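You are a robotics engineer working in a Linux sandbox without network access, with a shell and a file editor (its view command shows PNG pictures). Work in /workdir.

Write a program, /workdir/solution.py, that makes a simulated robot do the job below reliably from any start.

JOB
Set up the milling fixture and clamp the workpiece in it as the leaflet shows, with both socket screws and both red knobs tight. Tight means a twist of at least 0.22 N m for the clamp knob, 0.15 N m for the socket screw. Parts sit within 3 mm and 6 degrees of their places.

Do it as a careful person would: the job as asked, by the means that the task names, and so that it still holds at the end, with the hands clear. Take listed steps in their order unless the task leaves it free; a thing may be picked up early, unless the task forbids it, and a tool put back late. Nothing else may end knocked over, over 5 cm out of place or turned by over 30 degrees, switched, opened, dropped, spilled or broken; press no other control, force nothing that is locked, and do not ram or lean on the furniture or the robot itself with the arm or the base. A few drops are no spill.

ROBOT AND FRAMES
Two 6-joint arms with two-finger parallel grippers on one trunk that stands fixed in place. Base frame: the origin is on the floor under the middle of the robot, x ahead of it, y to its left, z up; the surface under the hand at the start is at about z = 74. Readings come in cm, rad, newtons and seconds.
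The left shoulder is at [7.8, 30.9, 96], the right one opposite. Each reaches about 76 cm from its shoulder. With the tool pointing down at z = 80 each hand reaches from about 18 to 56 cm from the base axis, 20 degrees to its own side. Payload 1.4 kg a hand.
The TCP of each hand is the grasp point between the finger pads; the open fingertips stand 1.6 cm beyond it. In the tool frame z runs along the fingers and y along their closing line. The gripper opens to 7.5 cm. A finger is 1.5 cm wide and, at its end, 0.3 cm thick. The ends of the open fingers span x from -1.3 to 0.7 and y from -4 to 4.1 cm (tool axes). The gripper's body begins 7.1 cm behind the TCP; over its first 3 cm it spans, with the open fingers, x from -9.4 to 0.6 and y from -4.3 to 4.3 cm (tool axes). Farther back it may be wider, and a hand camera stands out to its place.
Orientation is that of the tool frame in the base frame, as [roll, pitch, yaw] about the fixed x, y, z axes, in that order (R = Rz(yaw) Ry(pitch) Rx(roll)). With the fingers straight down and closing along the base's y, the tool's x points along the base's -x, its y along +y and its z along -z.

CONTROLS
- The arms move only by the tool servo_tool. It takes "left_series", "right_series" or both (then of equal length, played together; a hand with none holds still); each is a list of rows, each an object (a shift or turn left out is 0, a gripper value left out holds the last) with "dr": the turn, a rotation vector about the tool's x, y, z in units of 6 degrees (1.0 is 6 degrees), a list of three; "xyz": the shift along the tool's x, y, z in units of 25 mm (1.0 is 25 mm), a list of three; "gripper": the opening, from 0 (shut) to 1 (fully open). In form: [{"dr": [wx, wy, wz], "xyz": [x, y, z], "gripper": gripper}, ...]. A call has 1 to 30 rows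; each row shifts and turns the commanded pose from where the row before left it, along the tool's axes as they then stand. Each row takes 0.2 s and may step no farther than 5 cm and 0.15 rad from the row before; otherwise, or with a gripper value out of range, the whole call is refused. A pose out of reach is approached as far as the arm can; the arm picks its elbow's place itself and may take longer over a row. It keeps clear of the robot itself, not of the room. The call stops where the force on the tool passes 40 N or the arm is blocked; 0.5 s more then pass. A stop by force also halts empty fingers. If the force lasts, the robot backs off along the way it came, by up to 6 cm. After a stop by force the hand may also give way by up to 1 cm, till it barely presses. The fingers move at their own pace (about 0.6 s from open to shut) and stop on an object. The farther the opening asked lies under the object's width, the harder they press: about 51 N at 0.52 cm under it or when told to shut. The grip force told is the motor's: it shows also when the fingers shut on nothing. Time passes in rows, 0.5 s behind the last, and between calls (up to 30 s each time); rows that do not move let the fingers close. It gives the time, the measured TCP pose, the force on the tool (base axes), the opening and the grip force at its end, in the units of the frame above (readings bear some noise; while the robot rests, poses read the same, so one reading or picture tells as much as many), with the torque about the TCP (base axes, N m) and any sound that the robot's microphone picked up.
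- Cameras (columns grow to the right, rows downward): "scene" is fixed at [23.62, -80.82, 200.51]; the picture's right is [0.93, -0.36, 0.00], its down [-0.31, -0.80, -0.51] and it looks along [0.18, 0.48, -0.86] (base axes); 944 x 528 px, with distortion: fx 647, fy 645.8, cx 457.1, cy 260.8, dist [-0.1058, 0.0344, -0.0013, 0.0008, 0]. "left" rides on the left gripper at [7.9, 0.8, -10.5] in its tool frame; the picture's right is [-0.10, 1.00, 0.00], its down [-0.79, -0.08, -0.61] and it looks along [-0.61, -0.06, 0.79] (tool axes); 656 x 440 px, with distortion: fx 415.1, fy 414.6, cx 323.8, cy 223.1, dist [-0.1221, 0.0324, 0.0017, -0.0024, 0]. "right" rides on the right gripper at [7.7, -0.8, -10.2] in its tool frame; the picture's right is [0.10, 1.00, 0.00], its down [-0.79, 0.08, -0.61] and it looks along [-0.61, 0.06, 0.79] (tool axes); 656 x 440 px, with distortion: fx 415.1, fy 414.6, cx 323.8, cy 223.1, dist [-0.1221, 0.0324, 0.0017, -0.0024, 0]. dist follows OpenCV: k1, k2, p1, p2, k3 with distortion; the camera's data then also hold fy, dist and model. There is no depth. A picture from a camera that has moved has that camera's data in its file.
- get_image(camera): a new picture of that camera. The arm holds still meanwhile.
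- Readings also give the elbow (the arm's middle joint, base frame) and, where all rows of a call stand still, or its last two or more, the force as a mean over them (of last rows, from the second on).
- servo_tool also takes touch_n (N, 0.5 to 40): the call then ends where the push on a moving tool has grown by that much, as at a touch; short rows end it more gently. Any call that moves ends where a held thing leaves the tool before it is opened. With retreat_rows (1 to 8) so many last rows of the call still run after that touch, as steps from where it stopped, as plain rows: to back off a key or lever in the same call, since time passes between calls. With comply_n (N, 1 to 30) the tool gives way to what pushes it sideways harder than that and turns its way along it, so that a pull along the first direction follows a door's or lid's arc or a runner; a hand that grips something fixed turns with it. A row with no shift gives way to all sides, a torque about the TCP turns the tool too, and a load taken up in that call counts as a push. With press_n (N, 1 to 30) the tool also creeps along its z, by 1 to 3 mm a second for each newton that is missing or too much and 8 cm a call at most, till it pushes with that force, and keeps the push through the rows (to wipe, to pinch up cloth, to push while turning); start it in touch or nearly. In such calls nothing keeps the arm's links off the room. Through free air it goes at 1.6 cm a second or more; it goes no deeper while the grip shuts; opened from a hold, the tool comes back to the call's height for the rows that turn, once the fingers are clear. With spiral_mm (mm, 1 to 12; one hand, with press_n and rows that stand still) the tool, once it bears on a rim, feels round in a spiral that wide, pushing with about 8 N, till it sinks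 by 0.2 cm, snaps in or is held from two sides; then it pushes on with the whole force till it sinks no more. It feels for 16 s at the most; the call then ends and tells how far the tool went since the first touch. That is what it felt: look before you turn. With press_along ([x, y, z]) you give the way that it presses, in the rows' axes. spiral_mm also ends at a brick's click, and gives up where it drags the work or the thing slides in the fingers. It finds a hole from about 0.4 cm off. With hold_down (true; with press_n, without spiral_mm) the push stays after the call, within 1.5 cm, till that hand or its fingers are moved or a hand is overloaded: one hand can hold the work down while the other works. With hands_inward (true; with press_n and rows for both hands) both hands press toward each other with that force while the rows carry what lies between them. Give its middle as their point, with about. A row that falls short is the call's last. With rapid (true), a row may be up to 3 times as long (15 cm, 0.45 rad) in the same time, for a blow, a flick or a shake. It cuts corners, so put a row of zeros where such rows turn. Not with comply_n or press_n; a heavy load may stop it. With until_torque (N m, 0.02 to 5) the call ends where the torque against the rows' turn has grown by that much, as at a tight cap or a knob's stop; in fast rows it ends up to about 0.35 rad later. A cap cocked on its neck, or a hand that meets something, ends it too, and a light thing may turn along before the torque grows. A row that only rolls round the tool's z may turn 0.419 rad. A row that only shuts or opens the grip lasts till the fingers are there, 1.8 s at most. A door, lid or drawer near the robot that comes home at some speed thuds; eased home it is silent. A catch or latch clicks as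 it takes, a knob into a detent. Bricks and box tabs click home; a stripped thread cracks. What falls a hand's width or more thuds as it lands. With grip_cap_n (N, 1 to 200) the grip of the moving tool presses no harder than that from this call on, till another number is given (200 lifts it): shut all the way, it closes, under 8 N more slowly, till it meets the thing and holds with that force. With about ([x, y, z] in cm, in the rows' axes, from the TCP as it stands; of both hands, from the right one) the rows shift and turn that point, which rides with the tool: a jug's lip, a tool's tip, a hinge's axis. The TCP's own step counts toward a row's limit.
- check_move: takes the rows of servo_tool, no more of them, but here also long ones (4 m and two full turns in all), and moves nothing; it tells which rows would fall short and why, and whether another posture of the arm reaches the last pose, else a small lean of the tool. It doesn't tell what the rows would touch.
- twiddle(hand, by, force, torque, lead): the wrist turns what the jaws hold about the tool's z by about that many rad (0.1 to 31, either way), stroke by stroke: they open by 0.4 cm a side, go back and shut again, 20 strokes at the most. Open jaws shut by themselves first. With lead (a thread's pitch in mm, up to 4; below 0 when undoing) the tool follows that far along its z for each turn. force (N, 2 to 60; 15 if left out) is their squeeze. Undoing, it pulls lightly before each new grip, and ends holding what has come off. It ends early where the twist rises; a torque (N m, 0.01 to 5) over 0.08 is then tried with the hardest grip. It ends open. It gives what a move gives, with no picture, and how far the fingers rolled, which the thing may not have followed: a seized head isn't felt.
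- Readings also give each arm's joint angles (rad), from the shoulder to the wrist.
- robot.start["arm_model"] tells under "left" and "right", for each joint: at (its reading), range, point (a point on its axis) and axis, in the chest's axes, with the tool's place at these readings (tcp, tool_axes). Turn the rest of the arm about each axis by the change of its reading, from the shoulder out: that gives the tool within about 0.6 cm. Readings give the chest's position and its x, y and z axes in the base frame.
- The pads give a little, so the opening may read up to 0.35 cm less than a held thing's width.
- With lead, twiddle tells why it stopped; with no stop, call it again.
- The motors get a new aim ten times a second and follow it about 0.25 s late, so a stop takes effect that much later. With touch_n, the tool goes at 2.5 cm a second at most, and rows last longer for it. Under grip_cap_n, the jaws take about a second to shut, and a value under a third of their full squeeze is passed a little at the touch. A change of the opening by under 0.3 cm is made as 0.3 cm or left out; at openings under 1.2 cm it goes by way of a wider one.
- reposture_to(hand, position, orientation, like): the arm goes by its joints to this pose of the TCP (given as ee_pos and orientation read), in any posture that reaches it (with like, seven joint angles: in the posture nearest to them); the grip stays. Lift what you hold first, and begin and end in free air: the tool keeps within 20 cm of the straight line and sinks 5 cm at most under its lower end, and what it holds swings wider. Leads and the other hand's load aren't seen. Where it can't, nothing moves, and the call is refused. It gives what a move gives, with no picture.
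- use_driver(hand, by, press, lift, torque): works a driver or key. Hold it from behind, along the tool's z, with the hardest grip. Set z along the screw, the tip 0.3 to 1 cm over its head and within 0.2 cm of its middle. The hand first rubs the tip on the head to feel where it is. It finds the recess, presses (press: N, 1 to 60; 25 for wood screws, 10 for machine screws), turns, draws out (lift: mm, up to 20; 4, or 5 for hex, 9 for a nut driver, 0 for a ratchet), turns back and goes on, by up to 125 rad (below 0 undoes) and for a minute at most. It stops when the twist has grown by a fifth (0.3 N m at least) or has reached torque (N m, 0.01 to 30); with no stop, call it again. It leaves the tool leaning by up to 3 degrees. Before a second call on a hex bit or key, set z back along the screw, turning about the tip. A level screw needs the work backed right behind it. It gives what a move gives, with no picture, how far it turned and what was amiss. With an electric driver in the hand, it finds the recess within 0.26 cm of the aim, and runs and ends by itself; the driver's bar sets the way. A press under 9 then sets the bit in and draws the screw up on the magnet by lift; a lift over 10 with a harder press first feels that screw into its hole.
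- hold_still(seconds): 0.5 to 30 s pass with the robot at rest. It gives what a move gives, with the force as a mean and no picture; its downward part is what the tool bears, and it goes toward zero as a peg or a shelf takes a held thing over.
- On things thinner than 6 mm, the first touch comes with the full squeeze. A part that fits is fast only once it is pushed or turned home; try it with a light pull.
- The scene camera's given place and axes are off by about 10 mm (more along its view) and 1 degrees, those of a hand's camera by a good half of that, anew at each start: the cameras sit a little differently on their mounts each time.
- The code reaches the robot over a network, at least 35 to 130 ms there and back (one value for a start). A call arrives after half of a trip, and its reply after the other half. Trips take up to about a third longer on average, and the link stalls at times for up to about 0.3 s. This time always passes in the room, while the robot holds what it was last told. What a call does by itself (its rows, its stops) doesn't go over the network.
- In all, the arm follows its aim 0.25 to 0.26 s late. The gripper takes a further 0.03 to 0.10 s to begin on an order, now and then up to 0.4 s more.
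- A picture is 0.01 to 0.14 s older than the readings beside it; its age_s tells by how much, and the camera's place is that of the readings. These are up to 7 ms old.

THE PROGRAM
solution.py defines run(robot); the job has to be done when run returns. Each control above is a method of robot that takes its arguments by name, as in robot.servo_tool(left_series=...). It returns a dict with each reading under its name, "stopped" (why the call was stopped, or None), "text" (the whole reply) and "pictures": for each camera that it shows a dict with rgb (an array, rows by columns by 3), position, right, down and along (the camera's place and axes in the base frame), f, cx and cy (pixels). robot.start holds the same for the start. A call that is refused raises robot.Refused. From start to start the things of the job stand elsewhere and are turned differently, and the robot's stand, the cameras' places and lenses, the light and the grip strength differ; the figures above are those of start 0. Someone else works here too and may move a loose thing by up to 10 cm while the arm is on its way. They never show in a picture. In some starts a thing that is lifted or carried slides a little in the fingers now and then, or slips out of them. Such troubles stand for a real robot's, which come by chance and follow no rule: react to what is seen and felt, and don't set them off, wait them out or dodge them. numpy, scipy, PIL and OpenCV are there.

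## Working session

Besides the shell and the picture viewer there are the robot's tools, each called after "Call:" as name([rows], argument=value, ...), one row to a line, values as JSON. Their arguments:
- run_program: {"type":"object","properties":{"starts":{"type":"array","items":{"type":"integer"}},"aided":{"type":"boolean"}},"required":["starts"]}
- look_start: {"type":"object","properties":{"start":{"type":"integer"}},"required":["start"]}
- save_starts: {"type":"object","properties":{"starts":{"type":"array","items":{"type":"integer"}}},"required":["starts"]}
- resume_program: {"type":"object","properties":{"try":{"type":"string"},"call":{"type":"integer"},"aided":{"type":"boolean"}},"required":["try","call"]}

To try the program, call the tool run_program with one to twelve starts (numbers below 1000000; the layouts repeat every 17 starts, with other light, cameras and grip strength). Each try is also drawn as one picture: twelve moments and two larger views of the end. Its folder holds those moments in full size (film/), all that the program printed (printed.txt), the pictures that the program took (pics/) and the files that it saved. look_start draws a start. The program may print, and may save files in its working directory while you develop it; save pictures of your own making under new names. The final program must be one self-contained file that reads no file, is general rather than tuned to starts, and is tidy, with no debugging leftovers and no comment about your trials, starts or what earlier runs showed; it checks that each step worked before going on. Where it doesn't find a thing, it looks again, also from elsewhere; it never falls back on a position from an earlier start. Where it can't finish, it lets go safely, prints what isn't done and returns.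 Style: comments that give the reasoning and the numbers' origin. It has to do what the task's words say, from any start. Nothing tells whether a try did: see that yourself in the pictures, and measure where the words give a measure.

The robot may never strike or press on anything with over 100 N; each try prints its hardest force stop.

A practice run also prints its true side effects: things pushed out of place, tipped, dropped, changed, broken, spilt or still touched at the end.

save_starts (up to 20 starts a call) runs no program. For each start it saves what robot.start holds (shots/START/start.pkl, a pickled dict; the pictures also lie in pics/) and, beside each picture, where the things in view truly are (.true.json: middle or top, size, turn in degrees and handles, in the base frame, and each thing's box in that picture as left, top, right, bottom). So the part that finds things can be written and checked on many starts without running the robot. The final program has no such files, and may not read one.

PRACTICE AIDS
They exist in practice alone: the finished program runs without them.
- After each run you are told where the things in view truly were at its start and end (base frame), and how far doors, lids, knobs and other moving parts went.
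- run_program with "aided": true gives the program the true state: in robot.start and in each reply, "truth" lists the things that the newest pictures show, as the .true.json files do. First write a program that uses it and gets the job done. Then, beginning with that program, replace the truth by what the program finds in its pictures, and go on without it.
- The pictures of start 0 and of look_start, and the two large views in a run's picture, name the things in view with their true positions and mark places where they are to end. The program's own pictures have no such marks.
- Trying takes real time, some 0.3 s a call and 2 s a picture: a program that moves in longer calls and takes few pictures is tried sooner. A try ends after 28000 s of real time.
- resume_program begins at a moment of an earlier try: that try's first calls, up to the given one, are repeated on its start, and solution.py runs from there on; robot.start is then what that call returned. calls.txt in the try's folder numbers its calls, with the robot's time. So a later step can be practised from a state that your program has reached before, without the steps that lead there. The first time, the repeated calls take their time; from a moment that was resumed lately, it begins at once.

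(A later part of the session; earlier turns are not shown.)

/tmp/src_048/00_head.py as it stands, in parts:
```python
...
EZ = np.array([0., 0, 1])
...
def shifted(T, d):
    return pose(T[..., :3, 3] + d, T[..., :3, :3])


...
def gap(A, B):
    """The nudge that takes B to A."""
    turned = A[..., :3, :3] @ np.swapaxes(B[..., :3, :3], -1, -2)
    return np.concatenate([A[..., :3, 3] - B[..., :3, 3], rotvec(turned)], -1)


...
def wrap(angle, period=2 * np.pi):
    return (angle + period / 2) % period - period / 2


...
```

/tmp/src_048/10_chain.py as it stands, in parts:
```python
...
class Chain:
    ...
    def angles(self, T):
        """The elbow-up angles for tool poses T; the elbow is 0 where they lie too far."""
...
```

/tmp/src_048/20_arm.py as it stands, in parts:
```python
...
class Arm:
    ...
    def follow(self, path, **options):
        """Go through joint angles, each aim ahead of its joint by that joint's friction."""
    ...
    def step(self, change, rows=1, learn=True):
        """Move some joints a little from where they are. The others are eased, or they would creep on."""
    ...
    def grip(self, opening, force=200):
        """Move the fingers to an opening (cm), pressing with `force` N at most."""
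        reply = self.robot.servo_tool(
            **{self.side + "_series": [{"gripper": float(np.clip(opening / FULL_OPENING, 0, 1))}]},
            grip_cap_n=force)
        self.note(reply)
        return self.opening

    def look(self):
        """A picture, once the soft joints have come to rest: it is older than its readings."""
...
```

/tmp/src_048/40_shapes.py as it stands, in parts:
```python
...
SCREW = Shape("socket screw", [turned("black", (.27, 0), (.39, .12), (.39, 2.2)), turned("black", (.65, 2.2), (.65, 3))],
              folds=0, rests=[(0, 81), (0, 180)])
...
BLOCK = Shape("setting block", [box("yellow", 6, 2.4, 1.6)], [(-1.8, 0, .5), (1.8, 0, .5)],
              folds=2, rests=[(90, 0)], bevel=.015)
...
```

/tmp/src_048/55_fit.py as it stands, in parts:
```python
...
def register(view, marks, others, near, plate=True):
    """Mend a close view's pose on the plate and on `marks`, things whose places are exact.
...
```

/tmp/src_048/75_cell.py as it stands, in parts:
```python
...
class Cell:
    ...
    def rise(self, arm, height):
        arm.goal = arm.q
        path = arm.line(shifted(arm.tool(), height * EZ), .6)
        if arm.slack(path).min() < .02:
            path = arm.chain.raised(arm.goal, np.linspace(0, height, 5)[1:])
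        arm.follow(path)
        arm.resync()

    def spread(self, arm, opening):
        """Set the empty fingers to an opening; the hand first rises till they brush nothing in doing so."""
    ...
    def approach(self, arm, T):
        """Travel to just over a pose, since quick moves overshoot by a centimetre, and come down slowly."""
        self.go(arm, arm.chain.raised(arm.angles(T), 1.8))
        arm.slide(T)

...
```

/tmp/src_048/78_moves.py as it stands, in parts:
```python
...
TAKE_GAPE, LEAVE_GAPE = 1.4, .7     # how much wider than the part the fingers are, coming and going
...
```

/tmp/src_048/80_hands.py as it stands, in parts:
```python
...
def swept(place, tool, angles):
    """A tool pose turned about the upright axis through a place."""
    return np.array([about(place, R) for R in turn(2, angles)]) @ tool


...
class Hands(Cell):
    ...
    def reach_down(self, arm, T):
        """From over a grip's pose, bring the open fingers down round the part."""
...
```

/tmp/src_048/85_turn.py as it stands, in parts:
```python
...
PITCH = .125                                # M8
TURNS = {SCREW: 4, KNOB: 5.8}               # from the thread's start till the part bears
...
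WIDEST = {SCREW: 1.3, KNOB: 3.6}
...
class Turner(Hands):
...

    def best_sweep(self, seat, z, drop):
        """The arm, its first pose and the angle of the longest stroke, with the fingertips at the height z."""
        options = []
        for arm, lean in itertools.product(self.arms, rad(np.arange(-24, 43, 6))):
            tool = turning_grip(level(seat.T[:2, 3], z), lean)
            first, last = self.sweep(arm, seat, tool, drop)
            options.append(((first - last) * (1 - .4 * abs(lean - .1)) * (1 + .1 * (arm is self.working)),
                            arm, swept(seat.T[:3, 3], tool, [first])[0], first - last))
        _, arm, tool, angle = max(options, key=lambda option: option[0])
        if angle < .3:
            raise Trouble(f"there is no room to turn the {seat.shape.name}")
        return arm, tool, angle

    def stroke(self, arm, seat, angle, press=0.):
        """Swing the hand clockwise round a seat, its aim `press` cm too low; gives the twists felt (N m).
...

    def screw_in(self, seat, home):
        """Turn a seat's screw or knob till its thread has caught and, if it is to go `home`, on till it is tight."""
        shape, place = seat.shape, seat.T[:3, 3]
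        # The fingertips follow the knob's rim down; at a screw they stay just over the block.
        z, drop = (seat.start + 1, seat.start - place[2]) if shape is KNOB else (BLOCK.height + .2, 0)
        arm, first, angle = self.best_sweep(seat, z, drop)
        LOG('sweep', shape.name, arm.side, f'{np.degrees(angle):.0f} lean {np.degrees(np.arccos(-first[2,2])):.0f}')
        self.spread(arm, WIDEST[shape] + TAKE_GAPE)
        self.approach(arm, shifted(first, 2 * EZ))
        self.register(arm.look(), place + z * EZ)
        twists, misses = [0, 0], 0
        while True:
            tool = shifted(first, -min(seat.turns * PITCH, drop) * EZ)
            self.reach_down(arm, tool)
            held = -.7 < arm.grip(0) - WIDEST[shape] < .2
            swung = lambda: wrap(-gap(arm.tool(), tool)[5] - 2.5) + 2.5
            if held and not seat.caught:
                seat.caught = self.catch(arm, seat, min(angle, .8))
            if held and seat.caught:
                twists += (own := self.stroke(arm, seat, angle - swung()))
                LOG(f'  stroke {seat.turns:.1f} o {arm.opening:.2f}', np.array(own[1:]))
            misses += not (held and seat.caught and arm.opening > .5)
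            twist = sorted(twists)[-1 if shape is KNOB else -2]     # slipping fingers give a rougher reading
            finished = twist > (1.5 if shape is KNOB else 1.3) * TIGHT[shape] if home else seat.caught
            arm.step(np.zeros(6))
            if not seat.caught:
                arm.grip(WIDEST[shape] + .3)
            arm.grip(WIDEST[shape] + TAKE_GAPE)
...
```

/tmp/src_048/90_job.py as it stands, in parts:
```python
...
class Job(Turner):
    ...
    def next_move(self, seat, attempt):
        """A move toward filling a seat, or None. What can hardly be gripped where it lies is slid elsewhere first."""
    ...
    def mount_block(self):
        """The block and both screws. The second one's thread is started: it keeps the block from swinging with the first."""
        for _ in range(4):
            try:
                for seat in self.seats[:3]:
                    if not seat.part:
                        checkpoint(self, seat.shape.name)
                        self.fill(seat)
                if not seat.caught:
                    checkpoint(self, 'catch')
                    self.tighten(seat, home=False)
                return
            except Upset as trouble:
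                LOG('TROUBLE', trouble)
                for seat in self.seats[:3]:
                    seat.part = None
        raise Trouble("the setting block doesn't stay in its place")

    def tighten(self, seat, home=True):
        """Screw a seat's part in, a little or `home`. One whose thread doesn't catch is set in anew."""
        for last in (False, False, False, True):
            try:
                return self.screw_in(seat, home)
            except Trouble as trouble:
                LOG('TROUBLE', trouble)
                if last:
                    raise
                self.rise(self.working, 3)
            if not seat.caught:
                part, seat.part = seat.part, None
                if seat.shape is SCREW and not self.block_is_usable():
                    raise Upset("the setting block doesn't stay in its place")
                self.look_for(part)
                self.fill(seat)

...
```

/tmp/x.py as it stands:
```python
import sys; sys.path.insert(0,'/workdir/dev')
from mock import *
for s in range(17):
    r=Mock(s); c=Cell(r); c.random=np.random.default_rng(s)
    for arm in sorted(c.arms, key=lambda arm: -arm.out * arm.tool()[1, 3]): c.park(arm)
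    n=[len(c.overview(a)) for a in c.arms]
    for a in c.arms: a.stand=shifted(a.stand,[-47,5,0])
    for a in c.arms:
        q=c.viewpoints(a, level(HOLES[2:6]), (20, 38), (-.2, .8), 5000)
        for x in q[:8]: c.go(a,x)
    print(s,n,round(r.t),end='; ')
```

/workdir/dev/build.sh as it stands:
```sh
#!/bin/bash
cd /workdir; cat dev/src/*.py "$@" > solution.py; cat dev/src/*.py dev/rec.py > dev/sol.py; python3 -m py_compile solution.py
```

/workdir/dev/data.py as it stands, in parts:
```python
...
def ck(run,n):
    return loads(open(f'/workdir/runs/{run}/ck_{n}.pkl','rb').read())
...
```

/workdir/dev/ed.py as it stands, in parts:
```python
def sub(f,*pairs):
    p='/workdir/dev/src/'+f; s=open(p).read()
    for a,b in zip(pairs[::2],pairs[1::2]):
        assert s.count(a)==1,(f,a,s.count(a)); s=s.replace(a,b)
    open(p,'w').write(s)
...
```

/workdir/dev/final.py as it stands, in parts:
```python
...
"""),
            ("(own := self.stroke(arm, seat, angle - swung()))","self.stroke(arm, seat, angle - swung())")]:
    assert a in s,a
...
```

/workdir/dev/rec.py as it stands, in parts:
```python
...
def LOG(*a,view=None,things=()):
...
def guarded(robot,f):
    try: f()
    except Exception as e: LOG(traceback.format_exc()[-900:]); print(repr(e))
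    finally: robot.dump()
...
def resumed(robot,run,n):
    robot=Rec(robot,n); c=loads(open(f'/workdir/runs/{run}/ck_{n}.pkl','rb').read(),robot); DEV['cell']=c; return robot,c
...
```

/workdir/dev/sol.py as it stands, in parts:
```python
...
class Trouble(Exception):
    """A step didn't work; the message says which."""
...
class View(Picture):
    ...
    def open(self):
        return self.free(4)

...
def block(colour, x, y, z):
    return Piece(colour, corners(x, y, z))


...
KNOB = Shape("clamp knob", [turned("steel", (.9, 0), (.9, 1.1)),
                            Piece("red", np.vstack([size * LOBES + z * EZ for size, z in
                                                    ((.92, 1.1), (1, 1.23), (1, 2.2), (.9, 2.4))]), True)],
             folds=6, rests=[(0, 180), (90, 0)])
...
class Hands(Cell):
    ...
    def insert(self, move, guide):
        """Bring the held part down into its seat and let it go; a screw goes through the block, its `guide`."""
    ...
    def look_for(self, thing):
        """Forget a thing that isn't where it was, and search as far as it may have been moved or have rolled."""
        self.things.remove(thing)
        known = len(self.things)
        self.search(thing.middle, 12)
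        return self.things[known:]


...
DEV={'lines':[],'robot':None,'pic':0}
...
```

```bash
cd /workdir && cat dev/e14.py; grep -n "def resumed" -A16 dev/rec.py; grep -n "def guarded" -A10 dev/rec.py; cat > dev/e15.py <<'EOF'
def run(robot):
    name={797:'048_start111',1159:'048_start116'}
    n=797 if robot.start['t']<1600 else 1159
    robot,c=resumed(robot,name[n],n)
    def job():
        seat=c.seats[1 if n==797 else 2]; place=seat.T[:3,3]; z=BLOCK.height+.2
        arm,first,angle=c.best_sweep(seat,z,0)
        c.spread(arm,WIDEST[SCREW]+TAKE_GAPE); c.approach(arm,shifted(first,2*EZ)); c.register(arm.look(),place+z*EZ)
        for rep in range(4):
            for deep,press in ((0,0),(.2,0),(.4,0),(0,1),(.25,1)):
                tool=shifted(first,-deep*EZ)
                c.reach_down(arm,tool); h0=arm.tool()[2,3]-first[2,3]; f0=arm.force.copy()
                o=arm.grip(0); swung=lambda: wrap(-gap(arm.tool(),tool)[5]-2.5)+2.5
                tw=c.stroke(arm,seat,angle-swung(),press)
                LOG(f'X deep {deep} press {press} h0 {h0:.2f} fz {f0[2]:.1f} o {o:.2f} {arm.opening:.2f} h1 {arm.tool()[2,3]-first[2,3]:.2f} fz {arm.force[2]:.1f}',np.array(tw[1:]))
                arm.step(np.zeros(6)); arm.grip(WIDEST[SCREW]+TAKE_GAPE); c.rise(arm,.9)
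                arm.follow(arm.angles(swept(place,shifted(tool,.9*EZ),np.linspace(-swung(),0,int(abs(swung())/.125)+2))))
    guarded(robot,job)
EOF
dev/build.sh dev/rec.py dev/e15.py
```

```text
Job.work=Job.mount_block
68:def resumed(robot,run,n):
69-    robot=Rec(robot,n); c=loads(open(f'/workdir/runs/{run}/ck_{n}.pkl','rb').read(),robot); DEV['cell']=c; return robot,c
70-ORIGIN={0:(47,-5),1:(47,5),2:(42,-15),3:(52,-10),4:(42,-10),5:(42,-5),6:(52,-5),7:(47,-10),8:(47,-15),9:(52,0),10:(47,-5),11:(47,5),12:(52,-10),14:(52,-10),13:(42,-5),15:(42,0),16:(47,0)}
71-def TRUTH(thing):
72-    """true middle (plate frame), yaw, tilt of the nearest thing of that kind"""
73-    r=DEV['robot']; t=r.reply.get('truth') if r and hasattr(r,'log') and r.log else None
74-    if not t: return None
75-    t=t['things'] if isinstance(t,dict) else t
76-    c=DEV.get('cell'); o=-c.arms[0].stand[:3,:3].T@c.arms[0].stand[:3,3]
77-    o=min((np.r_[x-.3,y,76] for x,y in ORIGIN.values()),key=lambda p:norm(p-o))
78-    own=[(np.array(x['centre'])-o,x['yaw'],x['tilt']) for x in t if x['name'].split()[-1]==thing.shape.name.split()[-1] and ('block' not in x['name'] or x['name']==thing.shape.name)]
79-    return min(own,key=lambda x:norm(x[0]-thing.middle)) if own else None
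80-def auto(robot,*options):
81-    """resume from whichever (run, call) has this start's readings"""
82-    for run,n in options:
83-        st,log=pickle.load(open(f'/workdir/runs/{run}/log.pkl','rb')); rs=[x[2] for x in log if not isinstance(x[2],str)]
84-        first=int(open(f'/workdir/runs/{run}/dev.txt').read().split()[-1]) if 0 else 0
62:def guarded(robot,f):
63-    try: f()
64-    except Exception as e: LOG(traceback.format_exc()[-900:]); print(repr(e))
65-    finally: robot.dump()
66-def KEEP(name,x):
67-    if DEV['robot'] is not None: open(f"{name}_{DEV['robot'].n}.pkl",'wb').write(dumps(x))
68-def resumed(robot,run,n):
69-    robot=Rec(robot,n); c=loads(open(f'/workdir/runs/{run}/ck_{n}.pkl','rb').read(),robot); DEV['cell']=c; return robot,c
70-ORIGIN={0:(47,-5),1:(47,5),2:(42,-15),3:(52,-10),4:(42,-10),5:(42,-5),6:(52,-5),7:(47,-10),8:(47,-15),9:(52,0),10:(47,-5),11:(47,5),12:(52,-10),14:(52,-10),13:(42,-5),15:(42,0),16:(47,0)}
71-def TRUTH(thing):
72-    """true middle (plate frame), yaw, tilt of the nearest thing of that kind"""
```

Call:
resume_program(try="048_start111", call=797, aided=true)

```text
start 111: the program ran to its end; ended at 1922 s after 299 calls; force stops 0; side effects: none; picture: runs/049_start111/film.png
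truly, at the start (base frame, cm): rest button middle [44.1, 15.7, 75.2], turned -60.0 degrees; rest button middle [36.7, 0.1, 75.2], turned -71.0 degrees; shoulder pin middle [55.7, 22.1, 75.9], turned 135.0 degrees; shoulder pin middle [61.6, 10.7, 75.9], turned -131.0 degrees; heel post middle [36.9, 24.0, 76.1], turned 145.0 degrees; heel post middle [35.3, 30.4, 76.1], turned 138.0 degrees; tooling ball middle [35.8, 34.4, 76.1], turned -30.0 degrees; aluminum workpiece middle [66.5, 20.6, 74.9], turned 119.0 degrees; strap clamp middle [42.7, -20.5, 74.6], turned 158.0 degrees; thick washer middle [68.7, -11.8, 74.4], turned -102.0 degrees; strap clamp middle [38.2, 6.6, 74.6], turned -154.0 degrees; thick washer middle [49.3, -32.6, 74.4], turned -120.0 degrees; setting block middle [51.8, -20.1, 74.8], turned 166.0 degrees; clamp knob middle [36.4, -50.3, 75.2], turned 159.0 degrees; clamp knob middle [42.4, -11.6, 75.2], turned 87.0 degrees; socket screw middle [55.6, -53.5, 74.5], turned -103.0 degrees
truly, at the end (base frame, cm): rest button middle [44.1, 15.7, 75.2], turned -60.0 degrees; rest button middle [36.7, 0.1, 75.2], turned -71.0 degrees; shoulder pin middle [55.7, 22.1, 75.9], turned 135.0 degrees; shoulder pin middle [61.6, 10.7, 75.9], turned -131.0 degrees; heel post middle [36.9, 24.0, 76.1], turned 145.0 degrees; heel post middle [35.3, 30.4, 76.1], turned 138.0 degrees; tooling ball middle [35.8, 34.4, 76.1], turned -30.0 degrees; aluminum workpiece middle [66.5, 20.6, 74.9], turned 119.0 degrees; strap clamp middle [42.7, -20.5, 74.6], turned 158.0 degrees; thick washer middle [68.7, -11.8, 74.4], turned -102.0 degrees; strap clamp middle [38.2, 6.6, 74.6], turned -154.0 degrees; setting block middle [58.2, 4.5, 76.8], turned 90.0 degrees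; clamp knob middle [36.4, -50.3, 75.2], turned 159.0 degrees; clamp knob middle [42.4, -11.6, 75.2], turned 87.0 degrees; socket screw middle [58.3, 6.4, 76.9], turned 57.0 degrees; socket screw middle [58.3, 2.8, 77.4], turned -4.0 degrees
```

```bash
cd /workdir; d=$(ls -d runs/049*); echo $d; grep " X " $d/dev.txt | cut -d' ' -f3- | sed 's/^ *[0-9]* *//; s/0\./\./g; s/  */ /g' | sort -s -k3,5
```

```text
runs/049_start111
X deep .2 press 0 h0 -.23 fz -1.2 o 1.16 .00 h1 .33 fz 4.6 [.14]
X deep .2 press 0 h0 -.41 fz 1.2 o 1.16 1.04 h1 -.32 fz -2.5 [.1 .22 .05]
X deep .2 press 0 h0 -.38 fz 1.3 o 1.16 .00 h1 .20 fz 4.3 [.12 .22]
X deep .2 press 0 h0 -.09 fz .4 o 1.16 .00 h1 .48 fz -.3 []
X deep .25 press 1 h0 -.39 fz .1 o 1.16 .00 h1 -.71 fz .4 [.12 .26]
X deep .25 press 1 h0 -.41 fz .3 o 1.16 1.02 h1 .04 fz 3.6 [.14 .25 .07]
X deep .25 press 1 h0 -.39 fz 2.6 o 1.16 .00 h1 -.67 fz .2 [.11 .24]
X deep .25 press 1 h0 -.30 fz 1.1 o 1.16 1.04 h1 .06 fz 2.9 [.13 .24 . ]
X deep .4 press 0 h0 -.40 fz 2.5 o 1.16 .00 h1 -.40 fz -.3 [.09 .32]
X deep .4 press 0 h0 -.41 fz 2.5 o 1.16 .00 h1 .17 fz 3.5 [.16]
X deep .4 press 0 h0 -.39 fz 2.4 o 1.16 .00 h1 .24 fz 3.9 [ .11 -. ]
X deep .4 press 0 h0 -.25 fz -.3 o 1.16 .00 h1 .28 fz 3.1 [.17]
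X deep 0 press 0 h0 -.40 fz 1.7 o 1.16 1.04 h1 .27 fz 1.5 [.11 .29 .06]
X deep 0 press 0 h0 .05 fz .7 o 1.12 .00 h1 .36 fz .5 []
X deep 0 press 0 h0 -.27 fz .6 o 1.16 .00 h1 .20 fz 3.3 [.14]
X deep 0 press 0 h0 .09 fz .3 o 1.14 .00 h1 .60 fz .4 []
X deep 0 press 1 h0 .19 fz 1.1 o .00 .00 h1 -.14 fz .7 [-.02 -.01 -.03]
X deep 0 press 1 h0 .05 fz .6 o 1.12 .00 h1 .57 fz 3.5 []
X deep 0 press 1 h0 -.04 fz .4 o 1.12 .00 h1 -.01 fz -.1 [.18 .15]
X deep 0 press 1 h0 .06 fz 1.2 o 1.14 .00 h1 .47 fz -.6 []
```

```bash
cd /workdir && cat > /tmp/e.py <<'EOF'
import sys; sys.path.insert(0,'dev')
from ed import *
sub('85_turn.py','''    def best_sweep(self, seat, z, drop):
        """The arm, its first pose and the angle of the longest stroke, with the fingertips at the height z."""''',
'''    def best_sweep(self, seat, z, drop, rank):
        """The arm, first pose and angle of the longest stroke or, by `rank`, a shorter one; the fingertips are at the height z."""''',
'''            options.append(((first - last) * (1 - .4 * abs(lean - .1)) * (1 + .1 * (arm is self.working)),
                            arm, swept(seat.T[:3, 3], tool, [first])[0], first - last))
        _, arm, tool, angle = max(options, key=lambda option: option[0])
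        if angle < .3:
            raise Trouble(f"there is no room to turn the {seat.shape.name}")
        return arm, tool, angle
''','''            if first - last > .3:
                options.append(((first - last) * (1 - .4 * abs(lean - .1)) * (1 + .1 * (arm is self.working)),
                                arm, swept(seat.T[:3, 3], tool, [first])[0], first - last))
        if not options:
            raise Trouble(f"there is no room to turn the {seat.shape.name}")
        return sorted(options, key=lambda option: -option[0])[rank % len(options)][1:]
''','def screw_in(self, seat, home):','def screw_in(self, seat, home, attempt):','self.best_sweep(seat, z, drop)','self.best_sweep(seat, z, drop, attempt)',
'''            tool = shifted(first, -min(seat.turns * PITCH, drop) * EZ)
''','''            # Leaning fingers ride up over a screw's head once it bears; they are then pressed down on the block.
            firm = shape is SCREW and misses > 1 and seat.turns > TURNS[SCREW] - 1
            tool = shifted(first, -(min(seat.turns * PITCH, drop) + .25 * firm) * EZ)
''','self.stroke(arm, seat, angle - swung()))','self.stroke(arm, seat, angle - swung(), 1. * firm))')
sub('90_job.py','''        for last in (False, False, False, True):
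            try:
                return self.screw_in(seat, home)
''','''        for attempt in range(4):
            try:
                return self.screw_in(seat, home, attempt)
''','''                if last:
''','''                if attempt == 3:
''','''                part, seat.part = seat.part, None
''','''                seat.part = None
''','''                self.look_for(part)
''','')
s=open('dev/final.py').read()
s=s.replace('("(own := self.stroke(arm, seat, angle - swung()))","self.stroke(arm, seat, angle - swung())")','("(own := self.stroke(arm, seat, angle - swung(), 1. * firm))","self.stroke(arm, seat, angle - swung(), 1. * firm)")')
open('dev/final.py','w').write(s)
EOF
python3 /tmp/e.py; python3 dev/final.py /tmp/final.py; dev/build.sh dev/rec.py dev/e13.py; cat > dev/t70.py <<'EOF'
from data import *
import sol
sol.LOG=lambda *a,**k: print(*a)
# a knob or screw that stands in its seat but is declared loose: is there a plan to take it and set it in anew?
for run in ('048_start111','048_start117','048_start114'):
    ns=[int(l.split()[0]) for l in open(f'runs/{run}/dev.txt') if '== ck' in l and 'turn' in l]
    for n in (ns[0],ns[-2],ns[-1]):
        c=ck(run,n); seat=[s for s in c.seats if s not in c.done][0]
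        for s in c.seats: s.doubts=0
        z,drop=(seat.start+1,seat.start-seat.T[2,3]) if seat.shape is KNOB else (1.8,0)
        sw=[c.best_sweep(seat,z,drop,k) for k in range(4)]
        part,seat.part=seat.part,None
        m=c.next_move(seat,0)
        print(run[-3:],seat.shape.name,[(a.side[0],round(np.degrees(x))) for a,_,x in sw],type(m).__name__,m and m.thing is part,m and bool(m.seat),sol.DEV['plan'])
EOF
python3 dev/t70.py
```

```text
LEFT 548 def open(self):
undefined set()
2822 lines; over 130: 12 longest 146
111 socket screw [('l', 132), ('l', 120), ('l', 108), ('l', 78)] Move True True cost 3.1 r0
111 clamp knob [('l', 222), ('l', 198), ('l', 186), ('l', 174)] Move True True cost 1.3 r0
111 clamp knob [('r', 156), ('r', 144), ('r', 156), ('r', 162)] Move True True cost 1.4 r0
117 socket screw [('l', 228), ('l', 222), ('l', 216), ('l', 204)] Move True True cost 2.7 r0
117 clamp knob [('l', 228), ('l', 234), ('l', 222), ('l', 216)] Move True True cost 1.3 r0
117 clamp knob [('r', 228), ('r', 240), ('r', 228), ('r', 222)] Move True True cost 1.3 r0
114 socket screw [('l', 78), ('r', 66), ('r', 60), ('l', 54)] Move True True cost 4.1 r0
114 clamp knob [('r', 120), ('r', 126), ('l', 132), ('l', 120)] Move True True cost 1.9 r0
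114 clamp knob [('r', 198), ('r', 186), ('r', 174), ('r', 174)] Move True True cost 1.3 r0
```

```bash
cd /workdir && python3 dev/final.py && wc -l solution.py && python3 -c "import ast;ast.parse(open('solution.py').read());print('ok')" && cp solution.py dev/final_050.py && grep -n -E "truth|open\(|pickle|np\.save|imwrite" solution.py | head; ls runs | tail -5
```

```text
LEFT 548 def open(self):
undefined set()
2822 lines; over 130: 12 longest 146
2821 solution.py
ok
548:    def open(self):
048_start115
048_start116
048_start117
048_start118
049_start111
```

```bash
cd /workdir && diff dev/final_047.py <(python3 dev/final.py /tmp/x.py >/dev/null; cat /tmp/x.py); python3 -m pyflakes /tmp/x.py 2>&1 | head; df -h /workdir | tail -1
```

```text
1596c1596
<         self.part, self.caught, self.turns = None, False, 0.
---
>         self.part, self.caught, self.turns, self.doubts = None, False, 0., 0
2320c2320,2323
<         """Look at the part in the hand and, over a seat, at the plate. Tips under `least` rad are passed over."""
---
>         """Look at the part in the hand and, over a seat, at the plate. Tips under `least` rad are passed over.
> 
>         Gives the share of the part's edges that agree, or 0 if too little of it shows.
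>         """
2330c2333
<         return view
---
>         return share
2358c2361,2365
<             self.inspect(arm, seat, guide)
---
>             share = self.inspect(arm, seat, guide)
>             # Let go askew, it would fall and roll. A screw's fit is often poor; so may any be in bad light.
>             if 0 < share < believable(seat.shape) and not guide and seat.doubts < 2:
>                 seat.doubts += 1
>                 raise Trouble(f"the {seat.shape.name} is held askew")
2562,2563c2569,2570
<     def best_sweep(self, seat, z, drop):
<         """The arm, its first pose and the angle of the longest stroke, with the fingertips at the height z."""
---
>     def best_sweep(self, seat, z, drop, rank):
>         """The arm, first pose and angle of the longest stroke or, by `rank`, a shorter one; the fingertips are at the height z."""
2568,2571c2575,2578
<             options.append(((first - last) * (1 - .4 * abs(lean - .1)) * (1 + .1 * (arm is self.working)),
<                             arm, swept(seat.T[:3, 3], tool, [first])[0], first - last))
<         _, arm, tool, angle = max(options, key=lambda option: option[0])
<         if angle < .3:
---
>             if first - last > .3:
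>                 options.append(((first - last) * (1 - .4 * abs(lean - .1)) * (1 + .1 * (arm is self.working)),
>                                 arm, swept(seat.T[:3, 3], tool, [first])[0], first - last))
>         if not options:
2573c2580
<         return arm, tool, angle
---
>         return sorted(options, key=lambda option: -option[0])[rank % len(options)][1:]
2605c2612
<     def screw_in(self, seat, home):
---
>     def screw_in(self, seat, home, attempt):
2610c2617
<         arm, first, angle = self.best_sweep(seat, z, drop)
---
>         arm, first, angle = self.best_sweep(seat, z, drop, attempt)
2616c2623,2625
<             tool = shifted(first, -min(seat.turns * PITCH, drop) * EZ)
---
>             # Leaning fingers ride up over a screw's head once it bears; they are then pressed down on the block.
>             firm = shape is SCREW and misses > 1 and seat.turns > TURNS[SCREW] - 1
>             tool = shifted(first, -(min(seat.turns * PITCH, drop) + .25 * firm) * EZ)
2623c2632
<                 twists += self.stroke(arm, seat, angle - swung())
---
>                 twists += self.stroke(arm, seat, angle - swung(), 1. * firm)
2764c2773
<         for last in (False, False, False, True):
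---
>         for attempt in range(4):
2766c2775
<                 return self.screw_in(seat, home)
---
>                 return self.screw_in(seat, home, attempt)
2768c2777
<                 if last:
---
>                 if attempt == 3:
2772c2781
<                 part, seat.part = seat.part, None
---
>                 seat.part = None
2775d2783
<                 self.look_for(part)
python3.13: No module named pyflakes
/dev/vda        252G   26G   56G  32% /
```

```bash
cd /workdir && cmp solution.py dev/final_050.py && echo same && ls runs | tail -3
```

```text
same
048_start117
048_start118
049_start111
```

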